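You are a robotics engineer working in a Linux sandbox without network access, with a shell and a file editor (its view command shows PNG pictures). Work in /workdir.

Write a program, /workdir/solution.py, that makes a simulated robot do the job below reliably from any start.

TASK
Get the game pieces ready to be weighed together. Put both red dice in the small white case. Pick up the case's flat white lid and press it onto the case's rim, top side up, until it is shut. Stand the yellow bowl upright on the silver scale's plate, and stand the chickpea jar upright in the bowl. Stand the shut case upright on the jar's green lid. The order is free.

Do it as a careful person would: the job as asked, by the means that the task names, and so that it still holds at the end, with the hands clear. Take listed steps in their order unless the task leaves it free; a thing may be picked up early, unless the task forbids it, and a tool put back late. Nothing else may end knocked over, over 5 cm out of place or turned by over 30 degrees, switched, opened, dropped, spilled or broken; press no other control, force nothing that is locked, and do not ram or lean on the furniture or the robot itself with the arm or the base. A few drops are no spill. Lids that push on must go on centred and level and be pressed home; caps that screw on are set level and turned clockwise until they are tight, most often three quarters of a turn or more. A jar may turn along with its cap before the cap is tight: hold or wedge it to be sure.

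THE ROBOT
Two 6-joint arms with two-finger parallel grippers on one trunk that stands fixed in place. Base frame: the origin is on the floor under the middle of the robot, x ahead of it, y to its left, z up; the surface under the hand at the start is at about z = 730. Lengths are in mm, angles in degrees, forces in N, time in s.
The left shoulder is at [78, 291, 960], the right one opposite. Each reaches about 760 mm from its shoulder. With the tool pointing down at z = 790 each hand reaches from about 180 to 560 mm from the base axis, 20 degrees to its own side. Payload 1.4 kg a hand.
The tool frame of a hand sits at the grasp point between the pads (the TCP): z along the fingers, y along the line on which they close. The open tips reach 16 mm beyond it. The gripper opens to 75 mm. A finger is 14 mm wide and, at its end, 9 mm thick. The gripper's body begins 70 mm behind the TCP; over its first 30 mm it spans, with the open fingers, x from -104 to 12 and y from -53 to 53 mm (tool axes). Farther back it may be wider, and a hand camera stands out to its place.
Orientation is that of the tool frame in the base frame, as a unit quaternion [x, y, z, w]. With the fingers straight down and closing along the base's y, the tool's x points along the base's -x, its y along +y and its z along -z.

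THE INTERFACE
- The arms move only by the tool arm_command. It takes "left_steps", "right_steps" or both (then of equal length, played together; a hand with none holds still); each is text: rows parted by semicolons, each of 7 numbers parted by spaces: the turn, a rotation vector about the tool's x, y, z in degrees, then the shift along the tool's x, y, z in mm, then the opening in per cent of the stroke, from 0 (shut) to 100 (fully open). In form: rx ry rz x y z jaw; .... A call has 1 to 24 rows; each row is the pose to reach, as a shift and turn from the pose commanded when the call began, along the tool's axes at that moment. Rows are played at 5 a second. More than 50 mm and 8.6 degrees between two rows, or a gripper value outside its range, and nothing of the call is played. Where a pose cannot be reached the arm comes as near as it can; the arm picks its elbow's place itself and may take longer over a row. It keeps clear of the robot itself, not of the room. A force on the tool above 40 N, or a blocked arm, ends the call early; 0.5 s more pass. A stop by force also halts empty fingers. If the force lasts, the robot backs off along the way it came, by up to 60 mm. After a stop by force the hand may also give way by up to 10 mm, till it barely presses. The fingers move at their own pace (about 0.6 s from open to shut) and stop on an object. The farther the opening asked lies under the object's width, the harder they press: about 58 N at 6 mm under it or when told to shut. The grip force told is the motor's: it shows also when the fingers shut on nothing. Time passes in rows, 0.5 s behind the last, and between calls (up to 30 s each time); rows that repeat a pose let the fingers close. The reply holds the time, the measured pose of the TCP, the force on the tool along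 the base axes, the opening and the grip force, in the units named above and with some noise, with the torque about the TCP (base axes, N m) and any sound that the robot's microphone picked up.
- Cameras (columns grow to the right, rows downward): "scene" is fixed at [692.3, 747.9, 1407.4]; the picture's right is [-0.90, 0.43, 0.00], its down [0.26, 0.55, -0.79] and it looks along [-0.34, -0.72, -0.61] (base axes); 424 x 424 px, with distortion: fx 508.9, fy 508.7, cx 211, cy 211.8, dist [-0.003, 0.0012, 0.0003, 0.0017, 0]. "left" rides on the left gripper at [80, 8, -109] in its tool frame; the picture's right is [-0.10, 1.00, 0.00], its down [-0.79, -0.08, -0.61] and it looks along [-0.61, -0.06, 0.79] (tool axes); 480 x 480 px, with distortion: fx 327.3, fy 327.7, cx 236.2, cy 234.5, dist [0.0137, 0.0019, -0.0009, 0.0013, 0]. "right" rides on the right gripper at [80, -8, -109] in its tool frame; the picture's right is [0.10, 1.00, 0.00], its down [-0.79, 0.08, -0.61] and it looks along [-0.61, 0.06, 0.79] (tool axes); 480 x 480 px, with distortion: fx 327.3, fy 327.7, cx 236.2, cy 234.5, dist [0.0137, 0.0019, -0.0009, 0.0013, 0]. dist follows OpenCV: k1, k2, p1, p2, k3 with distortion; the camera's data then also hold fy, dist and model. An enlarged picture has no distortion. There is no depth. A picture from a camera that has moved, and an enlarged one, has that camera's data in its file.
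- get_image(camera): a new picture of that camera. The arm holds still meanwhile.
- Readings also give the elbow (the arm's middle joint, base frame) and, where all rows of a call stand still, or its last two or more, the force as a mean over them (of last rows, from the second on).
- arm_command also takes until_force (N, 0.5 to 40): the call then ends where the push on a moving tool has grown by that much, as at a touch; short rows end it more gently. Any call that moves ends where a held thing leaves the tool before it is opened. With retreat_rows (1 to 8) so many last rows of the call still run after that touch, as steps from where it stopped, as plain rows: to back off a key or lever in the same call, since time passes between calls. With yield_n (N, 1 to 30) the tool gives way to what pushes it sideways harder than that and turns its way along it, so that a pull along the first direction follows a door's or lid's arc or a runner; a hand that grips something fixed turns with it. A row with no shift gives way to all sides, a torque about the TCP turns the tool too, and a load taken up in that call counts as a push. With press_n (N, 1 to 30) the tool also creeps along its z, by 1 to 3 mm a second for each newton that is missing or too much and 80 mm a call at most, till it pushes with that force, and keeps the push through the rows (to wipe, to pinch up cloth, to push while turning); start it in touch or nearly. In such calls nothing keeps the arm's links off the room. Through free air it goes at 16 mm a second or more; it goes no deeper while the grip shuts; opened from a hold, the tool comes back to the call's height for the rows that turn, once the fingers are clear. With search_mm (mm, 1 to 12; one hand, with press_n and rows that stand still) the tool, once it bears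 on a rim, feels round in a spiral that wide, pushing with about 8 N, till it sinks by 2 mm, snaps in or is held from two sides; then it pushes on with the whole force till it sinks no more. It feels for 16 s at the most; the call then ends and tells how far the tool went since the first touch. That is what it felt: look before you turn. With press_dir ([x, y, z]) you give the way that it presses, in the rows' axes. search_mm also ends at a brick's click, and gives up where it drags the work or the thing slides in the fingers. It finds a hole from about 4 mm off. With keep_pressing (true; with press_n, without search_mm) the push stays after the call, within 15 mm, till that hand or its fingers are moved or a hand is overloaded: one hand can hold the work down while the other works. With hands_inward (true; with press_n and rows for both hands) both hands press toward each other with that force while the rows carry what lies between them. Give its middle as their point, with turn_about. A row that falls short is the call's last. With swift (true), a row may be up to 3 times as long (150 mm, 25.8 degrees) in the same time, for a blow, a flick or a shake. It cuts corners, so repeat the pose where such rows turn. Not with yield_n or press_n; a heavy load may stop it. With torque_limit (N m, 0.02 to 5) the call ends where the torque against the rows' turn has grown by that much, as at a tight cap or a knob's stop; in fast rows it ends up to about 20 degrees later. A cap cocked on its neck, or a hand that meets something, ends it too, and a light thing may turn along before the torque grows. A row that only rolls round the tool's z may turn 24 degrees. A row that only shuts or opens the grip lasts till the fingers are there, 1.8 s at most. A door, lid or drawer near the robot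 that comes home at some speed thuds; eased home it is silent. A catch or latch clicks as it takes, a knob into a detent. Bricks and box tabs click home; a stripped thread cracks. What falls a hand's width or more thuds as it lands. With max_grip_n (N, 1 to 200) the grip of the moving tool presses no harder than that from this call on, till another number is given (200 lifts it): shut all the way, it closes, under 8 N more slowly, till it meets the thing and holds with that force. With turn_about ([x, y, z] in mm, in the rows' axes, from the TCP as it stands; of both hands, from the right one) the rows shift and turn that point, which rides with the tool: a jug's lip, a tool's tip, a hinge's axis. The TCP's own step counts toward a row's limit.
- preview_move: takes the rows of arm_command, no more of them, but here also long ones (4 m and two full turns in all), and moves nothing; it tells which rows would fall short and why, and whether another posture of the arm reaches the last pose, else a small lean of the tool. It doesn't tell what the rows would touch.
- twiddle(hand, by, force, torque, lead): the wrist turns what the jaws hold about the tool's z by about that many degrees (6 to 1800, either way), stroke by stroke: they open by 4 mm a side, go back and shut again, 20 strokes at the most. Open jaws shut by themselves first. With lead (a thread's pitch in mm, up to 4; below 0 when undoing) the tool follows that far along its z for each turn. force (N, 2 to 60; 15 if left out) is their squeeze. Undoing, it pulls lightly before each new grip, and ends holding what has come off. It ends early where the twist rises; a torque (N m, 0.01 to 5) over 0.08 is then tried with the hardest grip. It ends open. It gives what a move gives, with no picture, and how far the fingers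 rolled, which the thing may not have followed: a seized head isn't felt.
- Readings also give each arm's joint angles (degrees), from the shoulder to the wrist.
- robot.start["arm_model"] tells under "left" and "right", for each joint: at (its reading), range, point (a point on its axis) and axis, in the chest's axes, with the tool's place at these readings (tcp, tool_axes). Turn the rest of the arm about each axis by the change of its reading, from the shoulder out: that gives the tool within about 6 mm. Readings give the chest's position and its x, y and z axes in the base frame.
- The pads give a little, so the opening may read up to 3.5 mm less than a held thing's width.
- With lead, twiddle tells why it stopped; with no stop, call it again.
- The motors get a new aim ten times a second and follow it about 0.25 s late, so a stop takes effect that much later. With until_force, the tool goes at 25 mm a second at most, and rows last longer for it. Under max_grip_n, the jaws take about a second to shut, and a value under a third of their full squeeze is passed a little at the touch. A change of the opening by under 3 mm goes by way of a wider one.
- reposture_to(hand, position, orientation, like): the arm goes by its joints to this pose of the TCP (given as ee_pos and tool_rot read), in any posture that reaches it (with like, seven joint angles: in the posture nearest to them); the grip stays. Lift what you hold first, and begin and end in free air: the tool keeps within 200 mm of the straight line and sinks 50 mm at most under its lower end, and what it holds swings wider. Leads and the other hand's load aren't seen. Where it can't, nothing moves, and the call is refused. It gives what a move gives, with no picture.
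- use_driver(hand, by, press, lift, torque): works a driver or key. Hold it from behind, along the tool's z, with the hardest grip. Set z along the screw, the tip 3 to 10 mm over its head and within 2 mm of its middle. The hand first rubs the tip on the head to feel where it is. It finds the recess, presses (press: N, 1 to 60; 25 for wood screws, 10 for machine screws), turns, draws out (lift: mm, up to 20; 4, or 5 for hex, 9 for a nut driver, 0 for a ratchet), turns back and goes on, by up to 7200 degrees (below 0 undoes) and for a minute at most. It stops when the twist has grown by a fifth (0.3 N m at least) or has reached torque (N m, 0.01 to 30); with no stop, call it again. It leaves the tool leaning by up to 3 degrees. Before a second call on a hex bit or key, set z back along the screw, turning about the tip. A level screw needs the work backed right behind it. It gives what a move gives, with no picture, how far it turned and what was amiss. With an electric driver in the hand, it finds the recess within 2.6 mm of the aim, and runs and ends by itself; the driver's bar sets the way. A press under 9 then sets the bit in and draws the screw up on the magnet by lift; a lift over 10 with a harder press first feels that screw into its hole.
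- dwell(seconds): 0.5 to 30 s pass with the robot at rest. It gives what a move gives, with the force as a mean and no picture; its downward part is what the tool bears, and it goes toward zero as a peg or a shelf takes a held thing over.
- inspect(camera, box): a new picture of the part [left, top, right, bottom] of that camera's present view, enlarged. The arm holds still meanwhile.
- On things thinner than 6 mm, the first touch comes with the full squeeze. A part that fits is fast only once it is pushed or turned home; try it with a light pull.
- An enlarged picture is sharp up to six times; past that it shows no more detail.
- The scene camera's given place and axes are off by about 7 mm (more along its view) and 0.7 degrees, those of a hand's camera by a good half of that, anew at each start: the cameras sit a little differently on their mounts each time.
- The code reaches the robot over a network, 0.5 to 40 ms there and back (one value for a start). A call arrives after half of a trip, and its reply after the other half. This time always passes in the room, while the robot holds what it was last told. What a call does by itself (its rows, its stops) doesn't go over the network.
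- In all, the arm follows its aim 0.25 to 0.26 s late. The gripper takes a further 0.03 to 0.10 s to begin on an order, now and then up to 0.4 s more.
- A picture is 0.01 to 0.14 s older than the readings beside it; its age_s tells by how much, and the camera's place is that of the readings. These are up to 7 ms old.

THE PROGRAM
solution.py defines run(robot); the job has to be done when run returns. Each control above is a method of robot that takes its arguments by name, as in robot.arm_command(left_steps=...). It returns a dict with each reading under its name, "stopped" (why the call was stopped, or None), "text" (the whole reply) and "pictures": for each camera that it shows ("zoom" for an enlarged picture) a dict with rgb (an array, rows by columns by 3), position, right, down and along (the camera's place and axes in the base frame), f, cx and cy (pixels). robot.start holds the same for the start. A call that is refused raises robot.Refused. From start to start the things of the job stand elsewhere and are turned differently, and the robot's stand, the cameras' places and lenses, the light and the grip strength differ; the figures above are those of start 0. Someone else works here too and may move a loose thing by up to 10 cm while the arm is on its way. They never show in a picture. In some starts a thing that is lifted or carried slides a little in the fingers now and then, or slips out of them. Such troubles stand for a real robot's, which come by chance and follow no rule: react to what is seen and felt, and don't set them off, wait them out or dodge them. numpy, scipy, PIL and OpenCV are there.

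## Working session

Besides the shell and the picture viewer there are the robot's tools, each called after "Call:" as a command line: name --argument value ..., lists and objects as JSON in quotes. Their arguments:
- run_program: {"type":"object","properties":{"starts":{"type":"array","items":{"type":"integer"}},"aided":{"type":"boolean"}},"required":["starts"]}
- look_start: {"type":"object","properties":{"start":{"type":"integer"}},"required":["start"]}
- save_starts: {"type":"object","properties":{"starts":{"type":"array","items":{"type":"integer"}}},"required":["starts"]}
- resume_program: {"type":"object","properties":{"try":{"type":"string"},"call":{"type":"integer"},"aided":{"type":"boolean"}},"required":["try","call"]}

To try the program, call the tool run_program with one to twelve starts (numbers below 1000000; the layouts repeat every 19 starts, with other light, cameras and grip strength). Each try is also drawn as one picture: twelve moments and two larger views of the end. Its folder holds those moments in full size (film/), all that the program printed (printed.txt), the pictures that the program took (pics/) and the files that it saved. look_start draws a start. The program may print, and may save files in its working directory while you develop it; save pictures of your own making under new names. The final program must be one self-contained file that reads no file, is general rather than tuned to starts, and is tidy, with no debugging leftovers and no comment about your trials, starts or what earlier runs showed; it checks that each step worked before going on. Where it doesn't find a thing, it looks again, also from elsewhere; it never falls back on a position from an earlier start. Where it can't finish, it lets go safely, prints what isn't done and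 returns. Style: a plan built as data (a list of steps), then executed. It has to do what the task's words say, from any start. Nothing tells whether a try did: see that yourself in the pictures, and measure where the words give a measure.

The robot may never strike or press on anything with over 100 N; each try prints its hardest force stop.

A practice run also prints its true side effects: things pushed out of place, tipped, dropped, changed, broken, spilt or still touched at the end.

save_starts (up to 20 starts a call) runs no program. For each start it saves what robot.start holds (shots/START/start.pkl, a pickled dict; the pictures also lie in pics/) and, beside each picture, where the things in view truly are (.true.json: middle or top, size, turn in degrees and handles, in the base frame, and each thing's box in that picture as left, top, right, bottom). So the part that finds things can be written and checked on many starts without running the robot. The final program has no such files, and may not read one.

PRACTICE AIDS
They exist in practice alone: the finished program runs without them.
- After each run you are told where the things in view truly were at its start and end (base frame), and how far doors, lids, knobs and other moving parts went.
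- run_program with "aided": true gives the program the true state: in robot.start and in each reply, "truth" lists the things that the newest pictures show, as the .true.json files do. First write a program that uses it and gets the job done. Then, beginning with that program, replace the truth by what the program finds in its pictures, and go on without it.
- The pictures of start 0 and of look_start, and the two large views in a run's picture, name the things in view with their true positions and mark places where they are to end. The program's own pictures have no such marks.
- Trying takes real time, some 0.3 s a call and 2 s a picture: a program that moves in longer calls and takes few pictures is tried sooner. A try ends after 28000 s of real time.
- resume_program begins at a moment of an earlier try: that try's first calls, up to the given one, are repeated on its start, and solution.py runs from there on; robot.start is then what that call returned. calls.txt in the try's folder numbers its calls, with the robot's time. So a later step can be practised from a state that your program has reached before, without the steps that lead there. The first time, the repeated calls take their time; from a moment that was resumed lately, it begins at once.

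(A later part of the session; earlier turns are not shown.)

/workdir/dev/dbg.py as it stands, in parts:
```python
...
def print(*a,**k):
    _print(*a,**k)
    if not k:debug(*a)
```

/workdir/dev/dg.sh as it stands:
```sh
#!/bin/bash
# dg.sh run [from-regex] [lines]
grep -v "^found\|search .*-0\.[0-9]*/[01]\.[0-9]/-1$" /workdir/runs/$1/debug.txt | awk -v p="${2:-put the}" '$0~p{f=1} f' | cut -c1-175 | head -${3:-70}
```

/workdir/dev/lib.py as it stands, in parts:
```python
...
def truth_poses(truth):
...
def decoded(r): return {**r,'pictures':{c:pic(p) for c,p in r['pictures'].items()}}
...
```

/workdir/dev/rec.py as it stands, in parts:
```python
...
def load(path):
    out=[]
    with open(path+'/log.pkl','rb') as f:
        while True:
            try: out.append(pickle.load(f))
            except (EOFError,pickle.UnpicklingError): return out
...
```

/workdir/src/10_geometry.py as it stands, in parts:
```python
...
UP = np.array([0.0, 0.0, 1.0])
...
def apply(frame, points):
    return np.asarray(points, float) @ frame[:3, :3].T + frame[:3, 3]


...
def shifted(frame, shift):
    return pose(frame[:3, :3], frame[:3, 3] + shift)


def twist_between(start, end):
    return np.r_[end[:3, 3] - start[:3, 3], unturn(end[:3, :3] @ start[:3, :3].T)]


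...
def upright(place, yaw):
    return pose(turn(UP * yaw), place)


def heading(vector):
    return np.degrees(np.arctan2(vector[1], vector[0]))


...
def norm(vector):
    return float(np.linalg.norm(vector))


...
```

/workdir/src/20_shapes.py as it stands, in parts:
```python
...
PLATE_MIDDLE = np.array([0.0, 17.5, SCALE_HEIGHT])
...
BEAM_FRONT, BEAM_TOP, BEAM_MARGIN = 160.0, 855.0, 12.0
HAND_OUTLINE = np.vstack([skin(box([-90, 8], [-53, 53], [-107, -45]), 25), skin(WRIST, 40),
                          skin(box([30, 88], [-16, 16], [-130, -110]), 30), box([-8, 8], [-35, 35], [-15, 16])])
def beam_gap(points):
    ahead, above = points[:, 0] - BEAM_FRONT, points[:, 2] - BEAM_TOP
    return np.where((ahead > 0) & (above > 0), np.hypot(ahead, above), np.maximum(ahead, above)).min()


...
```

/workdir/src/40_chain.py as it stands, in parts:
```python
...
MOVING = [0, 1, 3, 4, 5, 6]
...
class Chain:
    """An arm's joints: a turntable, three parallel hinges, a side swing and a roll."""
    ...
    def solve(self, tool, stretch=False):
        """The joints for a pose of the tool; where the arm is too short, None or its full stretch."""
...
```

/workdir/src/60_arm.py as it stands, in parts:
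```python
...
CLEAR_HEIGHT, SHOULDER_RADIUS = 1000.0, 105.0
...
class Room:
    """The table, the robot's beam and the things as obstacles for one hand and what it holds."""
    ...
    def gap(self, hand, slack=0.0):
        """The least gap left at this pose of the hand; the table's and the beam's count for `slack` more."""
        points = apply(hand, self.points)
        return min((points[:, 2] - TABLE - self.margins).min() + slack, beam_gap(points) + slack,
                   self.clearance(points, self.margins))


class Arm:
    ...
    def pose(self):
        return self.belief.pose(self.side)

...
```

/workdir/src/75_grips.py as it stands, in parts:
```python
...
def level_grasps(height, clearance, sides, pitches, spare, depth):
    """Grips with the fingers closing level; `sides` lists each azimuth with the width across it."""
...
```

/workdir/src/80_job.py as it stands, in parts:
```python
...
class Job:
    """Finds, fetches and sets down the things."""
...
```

```bash
cd /workdir; grep -v "^   #" runs/014_start1/debug.txt | cut -c1-190 | sed -n '8,120p'; cat dev/rec.py; cat dev/lib.py; cat dev/build.py
```

```text
put the first die in the case
pick die 1 right [437.3  28.3 751.   25.7  -0.   30.   -0. ]
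  trouble: the die 1 is not where it was
found die 1 right [ 455.4 -144.6  730. ]
pick die 1 right [423.6  21.3 751.   51.2   0.   30.    0. ]
  at grasp [-2.5 -0.8 -1.4 -0.2  0.4 -0. ] [1.2 1.7 4.1]
   TRUTH die 1 [454, -141, 738] yaw 162 tilt 0 err [ 2.3 -2.3 -0. ]
   touch 5.2
  width 14.6
   TRUTH die 1 [456, -142, 773] yaw 162 tilt 0 err [ 0.8 -2.3  1.6]
   TRUTH case [416, -215, 765] yaw 162 tilt 0 err [ 0.5 -2.5  0.3] | die 1 [416, -216, 824] yaw 73 tilt 1 err [ 1.8 -1.  -0.5]
   lower 5 [-0.  -0.2  0.9  0.1 -0.1 -0.1] [-2.4 -1.2  1.4]
   TRUTH die 1 [415, -216, 812] yaw 73 tilt 1 err [ 1.5 -1.3 -0.9] | case [416, -215, 765] yaw 162 tilt 0 err [ 0.5 -2.5  0.3]
   TRUTH die [423, -221, 742] yaw 79 tilt 0  | die [479, -16, 738] yaw -151 tilt 0  | case [416, -215, 765] yaw 162 tilt 0 err [ 0.4 -2.3  0.3]
put the second die in the case
pick die 2 right [503.3  33.9 751.8  -5.   -0.   22.   -0. ]
  at grasp [ 0.9  0.4 -0.4  0.1  0.1 -0.2] [-5.8 -4.2  1.4]
   TRUTH die 2 [479, -16, 738] yaw -151 tilt 0 err [ 1.7 -0.9 -0. ]
  width 14.5
   TRUTH die 2 [478, -16, 771] yaw -149 tilt 0 err [ 2.6 -0.4 -1. ]
   TRUTH case [416, -215, 765] yaw 162 tilt 0 err [ 0.6 -2.4  0.3] | die 2 [415, -216, 821] yaw 162 tilt 1 err [ 1.1 -2.2  0.4]
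   lower 6 [-0.8 -1.   1.1  0.   0.3 -0.2] [0.6 0.6 2.3]
   TRUTH die 2 [416, -214, 810] yaw 162 tilt 1 err [ 1.5 -2.4  0.9] | case [416, -215, 765] yaw 162 tilt 0 err [ 0.6 -2.4  0.3]
   TRUTH die [427, -218, 742] yaw 75 tilt 0  | die [410, -215, 742] yaw 19 tilt 90  | case [416, -215, 765] yaw 162 tilt 0 err [ 0.4 -2.5  0.3]
press the lid onto the case
pick lid right [466.7  39.4 747.5  50.7  -0.   30.   -0. ]
  at grasp [-0.1 -0.9 -0.6 -0.1 -0.1 -0.2] [1.7 1.  0.9]
   TRUTH lid [420, 0, 735] yaw -90 tilt 0 err [ 0.6 -1.7  0. ]
   bear 2 1.4 [4.7 4.3 5.7] []
   touch -0.3
  width 40.1
   TRUTH lid [419, 0, 769] yaw -90 tilt 0 err [ 1.  -1.7  1.7]
   TRUTH case [416, -215, 765] yaw 162 tilt 0 err [-0.2 -1.6  0.3] | lid [414, -214, 816] yaw 163 tilt 1 err [ 1.3 -3.1  2. ]
   lower 7 [-0.4  0.3 -4.9 -0.   0.1  0. ] [-0.9 -0.3  4.4]
  HEARD snap
   bear 7 7.2 [ 0.  -0.3 15.6] ['snap']
   TRUTH lid [417, -218, 800] yaw 163 tilt 1 err [ 0.3 -3.1  0. ] | case [417, -219, 765] yaw 164 tilt 1 err [-1.2  2.4  0.3]
   bear 0 0.0 [ 0.  -0.3 15.6] ['snap']
   TRUTH lid [416, -219, 800] yaw 163 tilt 0  | case [416, -219, 765] yaw 164 tilt 0 err [-0.2  2.4  0.3]
stand the bowl on the scale
pick bowl right [474.6   9.6 779.7   4.5 -16.9  14.9  -2.2]
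  at grasp [-0.   0.5  0.6  0.1  0.  -0.1] [-2.  -1.2  1. ]
   TRUTH bowl [550, -281, 758] yaw 25 tilt 0 err [-1.9 -3.4 -0. ]
  width 3.8
   TRUTH bowl [544, -281, 788] yaw 23 tilt 0 err [ 0.5 -3.5  0.5]
   TRUTH scale [629, -21, 739] yaw -90 tilt 0 err [ 1.8 -0.1 -0. ] | bowl [645, -20, 789] yaw 102 tilt 1 err [ 2.5 -1.3  2.5]
   lower 12 [-2.4 -0.5 -1.3 -0.1  0.8 -0. ] [4.3 2.2 1.8]
   bear 2 1.7 [-5.7 -3.3  4.9] ['snap']
   TRUTH bowl [648, -18, 776] yaw 103 tilt 1 err [ 1.9 -2.9  0.1]
   TRUTH bowl [647, -18, 776] yaw 103 tilt 0 err [ 3.5 -4.4  0. ]
  stands [-1.8  1.8  1.7] 1.2565135506317011
stand the jar in the bowl
pick jar left [351.5  -4.3 838.1  18.6  -0.  -25.    0. ]
  at grasp [ 0.4  0.6 -1.3 -0.1  0.  -0.1] [-2.4 -1.4  1.9]
   TRUTH jar [418, 277, 784] yaw 75 tilt 0 err [ 1.  -0.7 -0. ]
  width 56.5
   TRUTH jar [416, 277, 815] yaw 75 tilt 1 err [ 1.6 -0.   1.7]
  trouble: stopped in row 7 (left hand): the held thing left the tool; the commanded pose is now the measured one
found jar scene [464.1 244.  730. ]
pick jar left [398.6  -8.  838.1   5.3  -0.  -25.    0. ]
  at grasp [-0.3  0.5 -0.2  0.1  0.4 -0.1] [-3.3 -0.5  1.7]
   TRUTH jar [464, 244, 784] yaw 62 tilt 0 err [-0.1 -1.2  0. ]
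  width 56.4
   TRUTH jar [461, 243, 815] yaw 62 tilt 2 err [-0.3  0.1  0.6]
   TRUTH bowl [647, -18, 776] yaw 103 tilt 0 err [ 1.9 -2.3  0. ] | jar [646, -19, 818] yaw 34 tilt 1 err [1.9 0.2 5.2]
   lower 7 [-2.1  1.3 -4.4  0.4  0.7 -0.1] [ 0.9 -1.7  1.6]
   bear 1 0.8 [-1.9  1.2  3.4] []
   TRUTH jar [650, -22, 809] yaw 34 tilt 0 err [1.4 0.3 3.7]
   TRUTH jar [650, -22, 809] yaw 34 tilt 0 err [ 3.5 -1.8  0. ]
  stands [-0.4  0.2  0.4] 0.41610425374260734
stand the case on the jar
pick case right [358.2  12.9 792.1 -30.2  -0.  -25.    0. ]
  at grasp [-0.7 -0.6  0.2 -0.1  0.  -0.1] [-2.4 -0.4  3.7]
   TRUTH case [416, -219, 765] yaw 164 tilt 0 err [ 2.6 -1.4  0.3]
  width 40.5
   TRUTH case [415, -220, 799] yaw 164 tilt 0 err [ 2.  -3.1  1.1]
   TRUTH jar [650, -22, 809] yaw 34 tilt 0 err [ 0.6 -3.7 -0.8] | case [650, -20, 916] yaw -158 tilt 0 err [ 0.1 -3.2  0.3]
   lower 8 [-2.  -1.2 -2.1 -0.2  0.7  0.2] [-10.2  -6.4  -1.2]
   bear 2 1.6 [3.2 1.7 5.4] ['snap']
   TRUTH case [652, -18, 902] yaw -158 tilt 1 err [ 0.1 -4.4 -0.8]
   TRUTH case [653, -19, 902] yaw -157 tilt 0 err [ 1.8 -4.4 -1.5]
  stands [5.4 6.3 0.8] 1.6391876755191954
the job is done
import time, pickle, cv2, numpy as np
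class Rec:
    """Development wrapper that logs every call."""
    def __init__(s,robot):
        s._r=robot; s.start=robot.start; s.Refused=robot.Refused; s.f=open('log.pkl','wb'); s.note=None; s.count=0; s.t0=time.time()
        s._dump('start',{},robot.start)
    def _dump(s,name,k,r):
        r=dict(r); r['pictures']={c:{**p,'rgb':cv2.imencode('.png',p['rgb'])[1]} for c,p in r.get('pictures',{}).items()}
        B=getattr(s,'belief',None)
        if B is not None and r['pictures']:
            r['belief']=dict(state=B.state,spread=B.spread.astype('f8'),joints=B.joints,readings=B.readings,openings=B.openings,payloads=B.payloads,things={n:(t.kind,t.frame,t.holder) for n,t in B.things.items()})
        pickle.dump((name,k,r,s.note),s.f); s.f.flush()
    def __getattr__(s,name):
        if name=='belief':return None
        def call(**k):
            if time.time()-s.t0>1700:raise SystemError('dev time limit')
            r=getattr(s._r,name)(**k); s.count+=bool(r['pictures']); s._dump(name,k,r); return r
        return call
def load(path):
    out=[]
    with open(path+'/log.pkl','rb') as f:
        while True:
            try: out.append(pickle.load(f))
            except (EOFError,pickle.UnpicklingError): return out
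def pic(p):
    return {**p,'rgb':cv2.imdecode(p['rgb'],1)}
import glob,sys,os
sys.path.insert(0,'/workdir/dev')
for f in sorted(glob.glob('/workdir/src/*.py')): exec(compile(open(f).read(),f,'exec'))
exec(open('/workdir/dev/dbg.py').read().split('_print=')[0]);debug.quiet=True
from rec import load,pic
import pickle
np.set_printoptions(precision=2,suppress=True,linewidth=170)
NAMES={'small case':'case','small case lid':'lid','bowl':'bowl','chickpea jar lid':'jar','dice':'die','kitchen scale pan':'scale'}
ALL={'bowl':'bowl','jar':'jar','scale':'scale','die 1':'die','die 2':'die','case':'case','lid':'lid'}
def truth_poses(truth):
    out={}
    for t in truth:
        if t['name'] in NAMES:
            n=NAMES[t['name']];p=np.array(t.get('centre',t.get('top')),float);R=turn([0,0,t['yaw']]);p[2]=730
            if n=='scale':p=p-R@[0,17.5,0]
            if n=='die':n='die 2' if 'die 1' in out else 'die 1'
            out[n]=pose(R,p)
    return out
def decoded(r): return {**r,'pictures':{c:pic(p) for c,p in r['pictures'].items()}}
def overlay(B,P,names=None):
    im=P.rgb[:,:,::-1].copy()
    for n in names or [n for n,t in B.things.items() if t.frame is not None]:
        sh=open_fingers(B.openings[n]) if n in SIDES else B.things[n].shape
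        fr=inverse(B.camera(P.camera)[0])@B.pose(n)
        for t in traces_of(P,sh,fr,B.screens(P.camera,n),60)[0]:
            for u in t.pixels: cv2.circle(im,(int(u[0]*16),int(u[1]*16)),10,(255,0,255),-1,cv2.LINE_AA,4)
    return im
def montage(ims,cols=4,size=400,path='/workdir/pics/m.png'):
    ims=[cv2.resize(i,(size,size),interpolation=cv2.INTER_AREA) for i in ims]
    while len(ims)%cols: ims.append(ims[0]*0)
    cv2.imwrite(path,np.vstack([np.hstack(ims[i:i+cols]) for i in range(0,len(ims),cols)]))

def pictures_of(run):
    L=load('/workdir/runs/'+run);st=decoded(L[0][2]);return st,[(n,k,r) for n,k,r,_ in L[1:] if r['pictures']]
def restore(st,entry):
    n,k,r=entry;b=r['belief'];B=Belief(st,{n:t[0] for n,t in b['things'].items()})
    for key in ('state','spread'):setattr(B,key,b[key].copy())
    for key in ('joints','readings','openings','payloads'):setattr(B,key,dict(b[key]))
    for n,(kind,frame,holder) in b['things'].items():B.things[n].frame=frame;B.things[n].holder=holder
    return B,Picture(k['camera'],pic(list(r['pictures'].values())[0]))
def closeup(B,P,name,size=480,fit=None):
    sh=open_fingers(B.openings[name]) if name in SIDES else B.things[name].shape
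    fr=inverse(B.camera(P.camera)[0])@B.pose(name) if fit is None else fit
    c=apply(fr,UP*sh.height/2);u=P.project(c);r=1.25*np.hypot(sh.radius,sh.height/2)*P.focus[0]/c[2];k=size/2/r
    im=cv2.warpAffine(P.rgb[:,:,::-1],np.array([[k,0,size/2-k*u[0]],[0,k,size/2-k*u[1]]]),(size,size),flags=cv2.INTER_CUBIC)
    for t in traces_of(P,sh,fr,B.screens(P.camera,name),50)[0]:
        for v in (t.pixels-u)*k+size/2: cv2.circle(im,(int(v[0]*16),int(v[1]*16)),16,(255,0,255),-1,cv2.LINE_AA,4)
    return im
import glob,sys,re
# usage: build.py [extra.py]  -> dev build with logging; build.py final -> plain
src='\n\n'.join(open(f).read().strip('\n')+'\n' for f in sorted(glob.glob('/workdir/src/*.py')))
if sys.argv[1:]==['final']:
    src=re.sub(r'(?m)^ *debug[(.].*\n','',src)
else:
    src+='\n\n'+open('/workdir/dev/rec.py').read()+open('/workdir/dev/dbg.py').read()+'\nnp.set_printoptions(precision=1,suppress=True,linewidth=170)\n'
    for f in sys.argv[1:]: src+='\n'+open(f).read()
    src+='\n_run=run\ndef run(robot):\n    R=Rec(robot);init=Belief.__init__;debug.robot=R\n    def hook(self,*a): init(self,*a);R.belief=self\n    Belief.__init__=hook\n    _run(R)\n'
open('/workdir/solution.py','w').write(src)
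```

```bash
cd /workdir; cat dev/calls.py; grep -n "left the tool" runs/014_start1/calls.txt | cut -c1-200; cat runs/014_start1/printed.txt | tail -20; ls runs/014_start1
```

```text
from lib import *
# calls.py run first last : the calls of a run, briefly
L=load('/workdir/runs/'+sys.argv[1]);n=0
a,b=(int(sys.argv[2]),int(sys.argv[3])) if len(sys.argv)>2 else (0,10**6)
for i,(name,k,r,_) in enumerate(L):
    if i and r['pictures']:n+=1
    bad='out of reach' in r.get('text','') or r.get('stopped')
    if len(sys.argv)<=2:
        if bad and i:print(i,[ (s,len(v.split(';'))) for s,v in k.items() if 'steps' in s],r['stopped'],r['text'][:420].replace('\n',' '))
    elif a<=i<=b:
        if name!='arm_command':print(i,name,k.get('camera'),'#',n-1);continue
        side='left' if 'left_steps' in k else 'right';rows=k[side+'_steps'].split(';')
        print(i,side[0],len(rows),'|',rows[-1],'|',np.array(r[side+'_ee_pos']),np.array(r[side+'_ft_force']),r[side+'_gripper_width'],np.array(r[side+'_joint angles'])[MOVING].round(),'BAD' if bad else '')
put the first die in the case
  trouble: the die 1 is not where it was
put the second die in the case
press the lid onto the case
stand the bowl on the scale
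stand the jar in the bowl
  trouble: stopped in row 7 (left hand): the held thing left the tool; the commanded pose is now the measured one
stand the case on the jar
the job is done
calls.txt
debug.txt
film
film.png
log.pkl
pics
printed.txt
solution.py
```

```bash
cd /workdir; for s in 13 18 2; do echo "=== $s"; grep -v "^   #\|^   TRUTH\|^   lower\|^   bear\|at grasp\|width" runs/014_start$s/debug.txt | cut -c1-150 | sed -n '8,60p'; done
```

```text
=== 13
put the first die in the case
pick die 1 left [455.1   0.8 751.  -30.7  -0.   30.   -0. ]
   touch 5.8
put the second die in the case
pick die 2 left [542.9 -21.5 752.4 -46.8   0.    6.    0. ]
press the lid onto the case
pick lid left [522.8 -12.3 748.8 -31.8  -0.   14.   -0. ]
   touch -1.0
  HEARD snap
stand the bowl on the scale
pick bowl left [545.  -60.9 776.8 -17.2  16.9 -11.9  -1.8]
  trouble: the bowl can't get there as it is held
pick bowl left [528.6 -52.8 776.8 -12.1  16.9 -11.9  -1.8]
  trouble: the bowl can't get there as it is held
pick bowl left [527.6 -52.7 776.8 -12.3  16.9 -11.9  -1.8]
  trouble: the bowl can't get there as it is held
pick bowl left [526.9 -52.8 776.8 -12.2  16.9 -11.9  -1.8]
  trouble: the bowl can't get there as it is held
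pick bowl left [527.2 -53.  776.8 -12.1  16.9 -11.9  -1.8]
  trouble: the bowl can't get there as it is held
not done: stand the bowl on the scale; stand the jar in the bowl; stand the case on the jar
=== 18
put the first die in the case
pick die 1 right [472.1  48.1 751.   44.2  -0.   30.   -0. ]
put the second die in the case
pick die 2 left [483.5 -14.2 751.8 -30.2  -0.   22.   -0. ]
   touch 5.7
press the lid onto the case
pick lid left [549.8 -18.  748.9 -27.3   0.    6.    0. ]
   touch 0.0
  HEARD snap
stand the bowl on the scale
pick bowl right [495.7  -0.9 776.8 -10.6  16.9 -11.9  -1.8]
  trouble: the bowl can't get there as it is held
pick bowl right [574.8  31.8 776.8   3.2  16.9 -11.9  -1.8]
  stands [-5.5  2.5 -0.8] 0.5851960792271326
stand the jar in the bowl
pick jar left [704.5  -1.6 836.1   2.5   0.  -37.   -0. ]
  trouble: the jar needed another grip
pick jar right [523.5  34.4 837.1  -4.2  -0.  -31.   -0. ]
  stands [2.1 1.5 1.5] 1.9025730787500912
stand the case on the jar
  trouble: no grip takes the case to the jar
  trouble: no grip takes the case to the jar
  trouble: no grip takes the case to the jar
  trouble: no grip takes the case to the jar
  trouble: no grip takes the case to the jar
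not done: stand the case on the jar
=== 2
put the first die in the case
pick die 1 right [405.3  58.4 751.  -39.9   0.   30.    0. ]
put the second die in the case
pick die 2 right [360.6  29.3 751.  -47.1   0.   30.    0. ]
press the lid onto the case
pick lid left [454.7 -37.  747.5  -8.7   0.   30.    0. ]
   touch -0.6
  HEARD snap
stand the bowl on the scale
pick bowl right [379.6  -0.6 780.6  12.9 -16.6  29.8  -4.5]
  stands [ 0.1 -0.7 -1.5] 0.6205852580214251
stand the jar in the bowl
pick jar right [582.4  47.6 840.4  -4.7  -0.  -10.    0. ]
  stands [ 3.6 -1.2  0.3] 0.16056915459631482
stand the case on the jar
pick case right [348.2  43.1 795.7 -26.   -0.   -0.    0. ]
  trouble: a pose is out of reach
  trouble: the case can't get there as it is held
pick case right [504.6  37.2 794.4 -37.6  -0.  -10.   -0. ]
  stands [3.3 5.  0.8] 0.5119004364485127
the job is done
```

```bash
cd /workdir/dev; cat > t_lay.py <<'EOF'
from lib import *
import json
for s in range(19):
    tr=[]
    for f in glob.glob(f'/workdir/shots/{s}/pics/*.true.json'):
        x=json.load(open(f));tr+=[t for t in (x['things'] if isinstance(x,dict) else x) if not any(t['name']==u['name'] and t.get('centre')==u.get('centre') for u in tr)]
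    P=truth_poses(tr);m=apply(P['scale'],PLATE_MIDDLE)
    r=[norm(m[:2]-[60,y]) for y in (300,-300)]
    print(s,f"pan {m[0]:.0f},{m[1]:.0f} y{heading(P['scale'][:3,0]):.0f} rL{r[0]:.0f} rR{r[1]:.0f} |",' '.join(f"{n[0]}{n[-1] if 'die' in n else ''} {P[n][0,3]:.0f},{P[n][1,3]:.0f}"+(f"/{heading(P[n][:3,0]):.0f}" if n in('case','lid') else '') for n in ('bowl','jar','case','lid','die 1','die 2') if n in P))
st=pickle.load(open('/workdir/shots/0/start.pkl','rb'));C=Chain(st,'left');print(C.range,C.home,C.points,C.wrist,C.tool)
EOF
python3 t_lay.py
```

```text
0 pan 648,-68 y-135 rL694 rR632 | b 511,-261 j 631,216 c 392,-15/104 l 503,107/-135 d1 227,29 d2 419,227
1 pan 647,-21 y-90 rL669 rR650 | b 550,-281 j 418,277 c 416,-215/162 l 420,0/-90 d1 447,-85 d2 479,-16
2 pan 572,-145 y-135 rL678 rR535 | b 453,-367 j 462,138 c 324,-57/17 l 426,30/-135 d1 378,-119 d2 279,55
3 pan 680,-37 y-135 rL706 rR673 | b 528,-289 j 759,218 c 387,-28/31 l 535,139/-135 d1 430,-49 d2 542,229
4 pan 629,-88 y-135 rL689 rR607 | b 448,-189 j 664,285 c 418,-25/77 l 484,88/-135 d1 317,-65 d2 284,-26
5 pan 657,-15 y-90 rL675 rR662 | b 627,-306 j 525,255 c 509,-198/179 l 430,6/-90 d1 422,-190 d2 303,-24
6 pan 598,-132 y-135 rL690 rR564 | b 372,-329 j 547,154 c 389,81/-140 l 452,43/-135 d1 190,-87 d2 399,11
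7 pan 567,-102 y-135 rL647 rR544 | b 383,-261 j 632,84 c 346,-30/20 l 421,74/-135 d1 215,-120 d2 373,45
8 pan 485,-507 y-180 rL912 rR473 | b 284,-533 j 678,-184 c 399,-258/172 l 506,-280/-180 d1 251,-331 d2 364,-326
9 pan 539,-507 y-180 rL938 rR522 | b 188,-518 j 716,-175 c 467,-202/-20 l 560,-280/-180 d1 377,-160 d2 533,-185
10 pan 607,3 y-90 rL622 rR625 | b 649,-185 j 472,169 c 409,-171/26 l 380,24/-90 d1 362,-39 d2 278,-121
11 pan 648,-183 y-135 rL761 rR600 | b 415,-385 j 473,93 c 363,-148/-40 l 503,-8/-135 d1 413,-124 d2 340,-25
12 pan 569,-148 y-135 rL678 rR531 | b 395,-247 j 597,223 c 351,-100/-133 l 423,27/-135 d1 380,-38 d2 320,-47
13 pan 724,7 y-135 rL726 rR732 | b 390,-171 j 742,325 c 489,23/-127 l 578,182/-135 d1 569,93 d2 523,300
14 pan 712,-176 y-135 rL807 rR664 | b 453,-311 j 626,121 c 417,17/37 l 566,-1/-135 d1 472,-109 d2 394,77
15 pan 690,-27 y-135 rL710 rR687 | b 472,-193 j 551,292 c 402,-32/-120 l 544,149/-135 d1 379,20 d2 477,54
16 pan 591,-126 y-135 rL681 rR559 | b 463,-339 j 550,153 c 320,-84/56 l 445,50/-135 d1 211,-37 d2 424,-69
17 pan 658,-59 y-135 rL697 rR645 | b 368,-243 j 620,268 c 364,37/122 l 512,116/-135 d1 397,-42 d2 416,195
18 pan 736,-52 y-135 rL762 rR720 | b 580,-249 j 778,279 c 418,-2/14 l 590,124/-135 d1 383,57 d2 537,180
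[[-148.  173.]
 [ -88.  118.]
 [   2.  175.]
 [ -88.   88.]
 [   2.  178.]
 [-118.  118.]] [27.92 10.22 89.16 80.63 89.5  27.78] [[  60.   299.9  919. ]
 [  77.7  290.5  959.9]
 [ 119.   268.6 1219.7]
 [ 341.3  150.8 1239. ]
 [ 376.2  132.3 1165. ]
 [ 341.1  150.6 1129.7]] [ 341.25  150.87 1165.01] [[ -1.     0.    -0.   296.6 ]
 [  0.     1.    -0.01 149.7 ]
 [  0.    -0.01  -1.   998.9 ]
 [  0.     0.     0.     1.  ]]
```

```bash
cd /workdir/dev; python3 calls.py 014_start1; python3 calls.py 014_start2;  python3 calls.py 014_start0; python3 calls.py 014_start3; cat ../shots/0/pics/*scene*.true.json | head -c 2500
```

```text
233 [('left_steps', 10)] stopped in row 7 (left hand): the held thing left the tool; the commanded pose is now the measured one time: 264.4 left_ee_pos: [517.5, 199.1, 932.9] left_tool_rot: [0.109, 0.864, -0.06, 0.488] left_ft_force: [1.8, -0.9, -0.3] left_torque: [0.0, -0.02, 0.0] left_gripper_width: 0.0 left_gripper_force: 38.8 left_joint angles: [11.9, 10.2, 0.0, 123.3, -12.5, 88.1, -1.3] left_elbow: [125.1, 288.0, 1216.7] right_ee_pos: [270.4, -440.1, 998.6] right_tool_rot: [0.28, 0.956, -0.016, 0.083] right_ft_force: [0.6, 0.3, 0.2] righ
264 [('right_steps', 3)] None time: 313.7 left_ee_pos: [261.5, 440.2, 1002.3] left_tool_rot: [-0.247, 0.966, 0.026, 0.075] left_ft_force: [0.8, -0.1, 0.2] left_torque: [0.02, 0.04, -0.01] left_gripper_width: 75.0 left_gripper_force: 0.1 left_joint angles: [-33.9, -4.4, 0.0, 102.9, 72.4, 89.9, -5.3] left_elbow: [58.2, 300.1, 1220.1] right_ee_pos: [575.6, -148.8, 916.5] right_tool_rot: [-0.125, 0.977, 0.011, 0.174] right_ft_force: [6.0, 2.2, -2.9] 
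50 [('left_steps', 6)] None time: 68.6 left_ee_pos: [394.6, -12.7, 860.8] left_tool_rot: [0.639, 0.768, 0.018, -0.037] left_ft_force: [8.0, -8.5, 0.1] left_torque: [0.04, 0.02, 0.02] left_gripper_width: 20.4 left_gripper_force: 0.1 left_joint angles: [46.6, 66.6, 0.0, 30.0, 87.9, 91.6, -32.9] left_elbow: [239.6, 108.9, 1064.9] left hand out of reach, approached as far as the arm can: row 5 (row 5: joint 4 at its end (1 is at the shoulder); shor
53 [('left_steps', 5)] None time: 71.8 left_ee_pos: [392.3, -11.1, 862.1] left_tool_rot: [0.64, 0.767, 0.019, -0.041] left_ft_force: [0.3, -0.3, -2.4] left_torque: [-0.05, 0.04, -0.04] left_gripper_width: 39.3 left_gripper_force: 0.0 left_joint angles: [46.7, 65.9, 0.0, 31.1, 87.9, 91.6, -32.9] left_elbow: [236.4, 108.9, 1067.8] left hand out of reach, approached as far as the arm can: row 2 (row 2: joint 4 at its end (1 is at the shoulder); sh
105 [('left_steps', 3)] None time: 182.7 left_ee_pos: [253.0, -14.6, 872.6] left_tool_rot: [0.535, 0.83, 0.091, -0.129] left_ft_force: [1.0, -0.9, -0.9] left_torque: [-0.09, 0.02, 0.02] left_gripper_width: 39.3 left_gripper_force: 0.0 left_joint angles: [60.2, 54.1, 0.0, 55.9, 87.9, 92.4, -5.0] left_elbow: [175.3, 97.4, 1113.6] left hand out of reach, approached as far as the arm can: row 1 (row 1: joint 4 at its end (1 is at the shoulder); shor
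108 [('left_steps', 5)] None time: 215.6 left_ee_pos: [252.2, -14.4, 871.1] left_tool_rot: [0.534, 0.831, 0.09, -0.128] left_ft_force: [4.9, -7.2, 0.0] left_torque: [0.04, 0.01, 0.01] left_gripper_width: 39.3 left_gripper_force: 0.0 left_joint angles: [60.3, 53.9, 0.0, 56.5, 87.5, 92.4, -4.9] left_elbow: [175.3, 97.4, 1113.6] left hand out of reach, approached as far as the arm can: row 1 (row 1: joint 4 at its end (1 is at the shoulder); short 
111 [('left_steps', 5)] None time: 248.6 left_ee_pos: [250.8, -13.0, 872.8] left_tool_rot: [0.535, 0.83, 0.093, -0.131] left_ft_force: [-0.1, 0.7, -1.0] left_torque: [-0.05, 0.02, 0.02] left_gripper_width: 39.3 left_gripper_force: 0.1 left_joint angles: [60.3, 53.8, 0.0, 56.6, 87.9, 92.4, -4.9] left_elbow: [175.8, 97.0, 1118.9] left hand out of reach, approached as far as the arm can: row 2 (row 2: joint 4 at its end (1 is at the shoulder); shor
114 [('left_steps', 5)] None time: 281.6 left_ee_pos: [250.9, -14.2, 876.8] left_tool_rot: [0.535, 0.83, 0.09, -0.126] left_ft_force: [2.7, -3.7, -0.4] left_torque: [-0.03, 0.02, -0.04] left_gripper_width: 39.3 left_gripper_force: 0.0 left_joint angles: [60.4, 53.1, 0.0, 56.6, 88.0, 92.4, -4.9] left_elbow: [176.3, 99.5, 1115.6] left hand out of reach, approached as far as the arm can: row 2 (row 2: joint 4 at its end (1 is at the shoulder); shor
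{"time_s": 0.0, "things": [{"name": "dice", "centre": [227.0, 29.0, 738.0], "size": [16.0, 16.0, 16.0], "yaw": -3.0, "tilt": 0, "foot_top_z": [730.0, 746.0], "box": [260, 211, 270, 222]}, {"name": "small case", "centre": [392.0, -15.0, 765.0], "size": [48.0, 34.0, 71.0], "yaw": 104.0, "tilt": 0, "foot_top_z": [730.0, 801.0], "box": [171, 194, 196, 236]}, {"name": "dice", "centre": [419.0, 227.0, 738.0], "size": [16.0, 16.0, 16.0], "yaw": 85.0, "tilt": 0, "foot_top_z": [730.0, 746.0], "box": [220, 304, 231, 317]}, {"name": "bowl", "centre": [511.0, -261.0, 758.0], "size": [140.0, 136.0, 56.0], "yaw": -19.0, "tilt": 0, "foot_top_z": [730.0, 786.0], "box": [63, 148, 124, 191]}, {"name": "kitchen scale pan", "top": [648.0, -68.0, 748.0], "size": [146.0, 140.0], "yaw": -135.0}, {"name": "chickpea jar", "centre": [631.0, 216.0, 784.0], "size": [68.0, 68.0, 108.0], "yaw": -16.0, "tilt": 0, "foot_top_z": [730.0, 838.0], "box": [74, 309, 125, 370]}, {"name": "chickpea jar lid", "centre": [631.0, 216.0, 834.0], "size": [58.0, 57.0, 15.0], "yaw": -16.0, "tilt": 0, "foot_top_z": [826.0, 841.0], "box": [73, 291, 114, 328]}, {"name": "small case lid", "centre": [503.0, 107.0, 735.0], "size": [58.0, 41.0, 10.0], "yaw": -135.0, "tilt": 0, "foot_top_z": [730.0, 739.0], "box": [140, 269, 170, 295]}, {"name": "kitchen scale tare button", "centre": [536.0, -34.0, 749.0], "handles": [[536.0, -34.0, 751.0]], "moves": "slides", "axis": [0.0, 0.0, -1.0], "now": -0.0, "shut_open": [0.0, 2.0], "box": [110, 233, 118, 239]}, {"name": "kitchen scale", "centre": [636.0, -56.0, 739.0], "size": [170.0, 220.0, 18.0], "yaw": -135.0, "tilt": 0, "foot_top_z": [730.0, 748.0], "box": [-3, 211, 128, 287]}]}
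```

View /workdir/runs/014_start6/film.png

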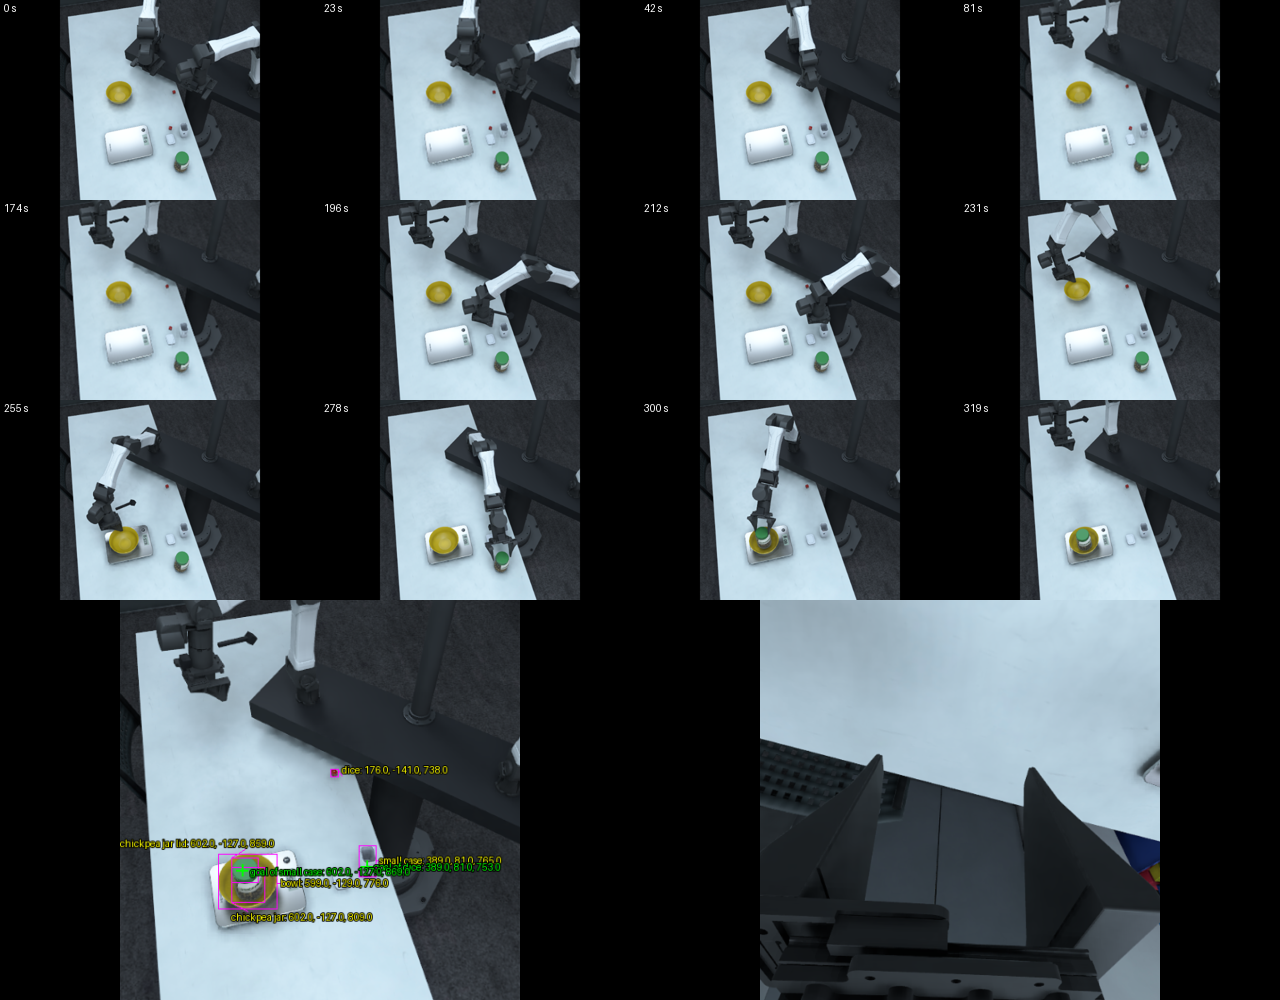

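View /workdir/start0/pics/000_scene.png

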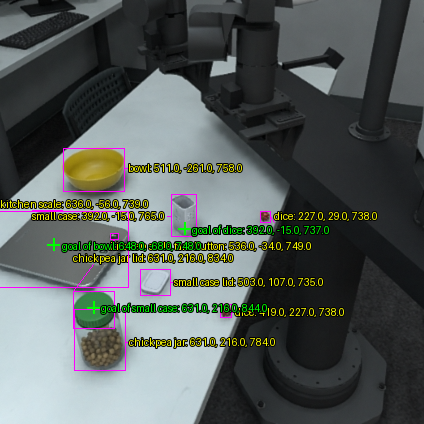

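```bash
cd /workdir/dev; cat > t_near.py <<'EOF'
from lib import *
import types,collections
st=pickle.load(open('/workdir/shots/0/start.pkl','rb'));J=Job(types.SimpleNamespace(start=st));B=J.belief
# chain model against the readings
L=load('/workdir/runs/014_start8');C=Chain(decoded(L[0][2]),'right');E=[]
for n,k,r,_ in L[1:]:
    E.append(twist_between(C.pose(np.array(r['right_joint angles'])[MOVING]),pose(Rotation.from_quat(r['right_tool_rot']).as_matrix(),r['right_ee_pos'])))
print('model-vs-reading',np.mean(E,0),np.std(E,0))
room=Room(B,40)
def why(arm,f,bend):
    j=arm.chain.solve(f)
    if j is None:return 'far'
    if not bend<j[2]<160:return 'elbow'
    o=apply(f,HAND_OUTLINE)
    if beam_gap(o)-BEAM_MARGIN<bend/3:return 'beam'
    if np.linalg.norm(o-arm.chain.points[0],axis=1).min()-SHOULDER_RADIUS<bend/3:return 'shoulder'
    r=np.minimum(j-arm.chain.range[:,0],arm.chain.range[:,1]-j)
    if r.min()<bend/4:return f'j{r.argmin()}'
    if room.gap(f,10)<=5:return 'room'
    return 'ok'
for p in ((176,-141),(188,-56),(165,-200),(180,0)):
  for side in ('right',):
    for pitch in (110,120,125):
        row=[]
        for az in range(-45,76,15):
            g=level_grasps(8,4.0,[(az,16,0)],[pitch],24,15)[0];h=upright([*p,730],0)@g.frame
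            row.append(why(J.arms[side],h,12)+'/'+why(J.arms[side],shifted(h,60*UP),12))
        print(p,side,pitch,row)
EOF
python3 t_near.py; bash dg.sh 014_start3 "put the second" 22
```

```text
put the second die in the case
pick die 2 right [ 449.3   33.7  751.8 -110.9   -0.    40.    -0. ]
   #25 r case+0.97/1.0/1 die 2-0.45/1.0/-1 (again)-0.45/1.0/-1
   #26 r die 2+0.92/1.0/2
   #27 r case+0.94/1.0/1 die 2+0.70/1.0/5
   #28 r die 2+0.97/1.0/2
  at grasp [-0.3 -1.1 -0.2 -0.1  0.   0. ] [ 0.9 -0.7  0.7]
   TRUTH die 2 [430, -49, 738] yaw -94 tilt 0 err [ 3.5 -0.6 -0. ]
  width 14.6
   #29 r case+0.91/1.0/1
   TRUTH die 2 [430, -49, 772] yaw -79 tilt 1 err [ 3.7 -0.4 -0.2]
  trouble: there is no free way
  trouble: there is no free way
  trouble: there is no free way
  trouble: there is no free way
  trouble: there is no free way
   #30 r case+0.92/1.0/1
   TRUTH die 2 [435, -59, 755] yaw -76 tilt 1 err [ 4.1 -1.2 -1.3]
   lower 5 [ 0.1 -0.1  0.2 -0.2  0.2 -0. ] [-0.6 -0.9  1.2]
   bear 1 1.1 [-3.3 -1.   3.9] []
   TRUTH die 2 [436, -60, 738] yaw -76 tilt 1 err [ 3.9 -0.7 -1.3]
   TRUTH die 2 [436, -60, 738] yaw -76 tilt 0 err [ 3.6 -0.6  0. ]Traceback (most recent call last):
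  File "/workdir/dev/t_near.py", line 7, in <module>
    E.append(twist_between(C.pose(np.array(r['right_joint angles'])[MOVING]),pose(Rotation.from_quat(r['right_tool_rot']).as_matrix(),r['right_ee_pos'])))
                                           ~^^^^^^^^^^^^^^^^^^^^^^
KeyError: 'right_joint angles'
```

```bash
cd /workdir/dev; sed -i "s/^for n,k,r,_ in L\[1:\]:/for n,k,r,_ in [l for l in L[1:] if 'right_joint angles' in l[2]]:/" t_near.py; python3 t_near.py
```

```text
model-vs-reading [ 0.17 -0.17  0.15  0.   -0.01  0.01] [0.26 0.23 0.25 0.06 0.07 0.06]
(176, -141) right 110 ['beam/beam', 'beam/beam', 'beam/beam', 'beam/beam', 'beam/beam', 'beam/beam', 'beam/beam', 'beam/beam', 'beam/beam']
(176, -141) right 120 ['beam/beam', 'beam/beam', 'beam/beam', 'beam/beam', 'beam/beam', 'beam/beam', 'beam/beam', 'beam/beam', 'beam/beam']
(176, -141) right 125 ['beam/beam', 'beam/beam', 'beam/beam', 'beam/beam', 'beam/beam', 'beam/beam', 'beam/beam', 'beam/beam', 'beam/beam']
(188, -56) right 110 ['beam/beam', 'beam/beam', 'beam/beam', 'ok/ok', 'beam/beam', 'beam/beam', 'beam/beam', 'beam/beam', 'beam/beam']
(188, -56) right 120 ['beam/beam', 'beam/beam', 'beam/beam', 'ok/ok', 'beam/beam', 'beam/beam', 'beam/beam', 'beam/beam', 'beam/beam']
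(188, -56) right 125 ['beam/beam', 'beam/beam', 'beam/beam', 'ok/ok', 'beam/beam', 'beam/beam', 'beam/beam', 'beam/beam', 'beam/beam']
(165, -200) right 110 ['beam/beam', 'beam/beam', 'beam/beam', 'beam/beam', 'beam/beam', 'beam/beam', 'beam/beam', 'beam/beam', 'beam/beam']
(165, -200) right 120 ['beam/beam', 'beam/beam', 'beam/beam', 'beam/beam', 'beam/beam', 'beam/beam', 'beam/beam', 'beam/beam', 'beam/beam']
(165, -200) right 125 ['beam/beam', 'beam/beam', 'beam/beam', 'beam/beam', 'beam/beam', 'beam/beam', 'beam/beam', 'beam/beam', 'beam/beam']
(180, 0) right 110 ['beam/beam', 'beam/beam', 'beam/beam', 'beam/beam', 'beam/beam', 'beam/beam', 'beam/beam', 'beam/beam', 'beam/beam']
(180, 0) right 120 ['beam/beam', 'beam/beam', 'beam/beam', 'beam/beam', 'beam/beam', 'beam/beam', 'beam/beam', 'beam/beam', 'beam/beam']
(180, 0) right 125 ['beam/beam', 'beam/beam', 'beam/beam', 'beam/beam', 'beam/beam', 'beam/beam', 'beam/beam', 'beam/beam', 'beam/beam']
```

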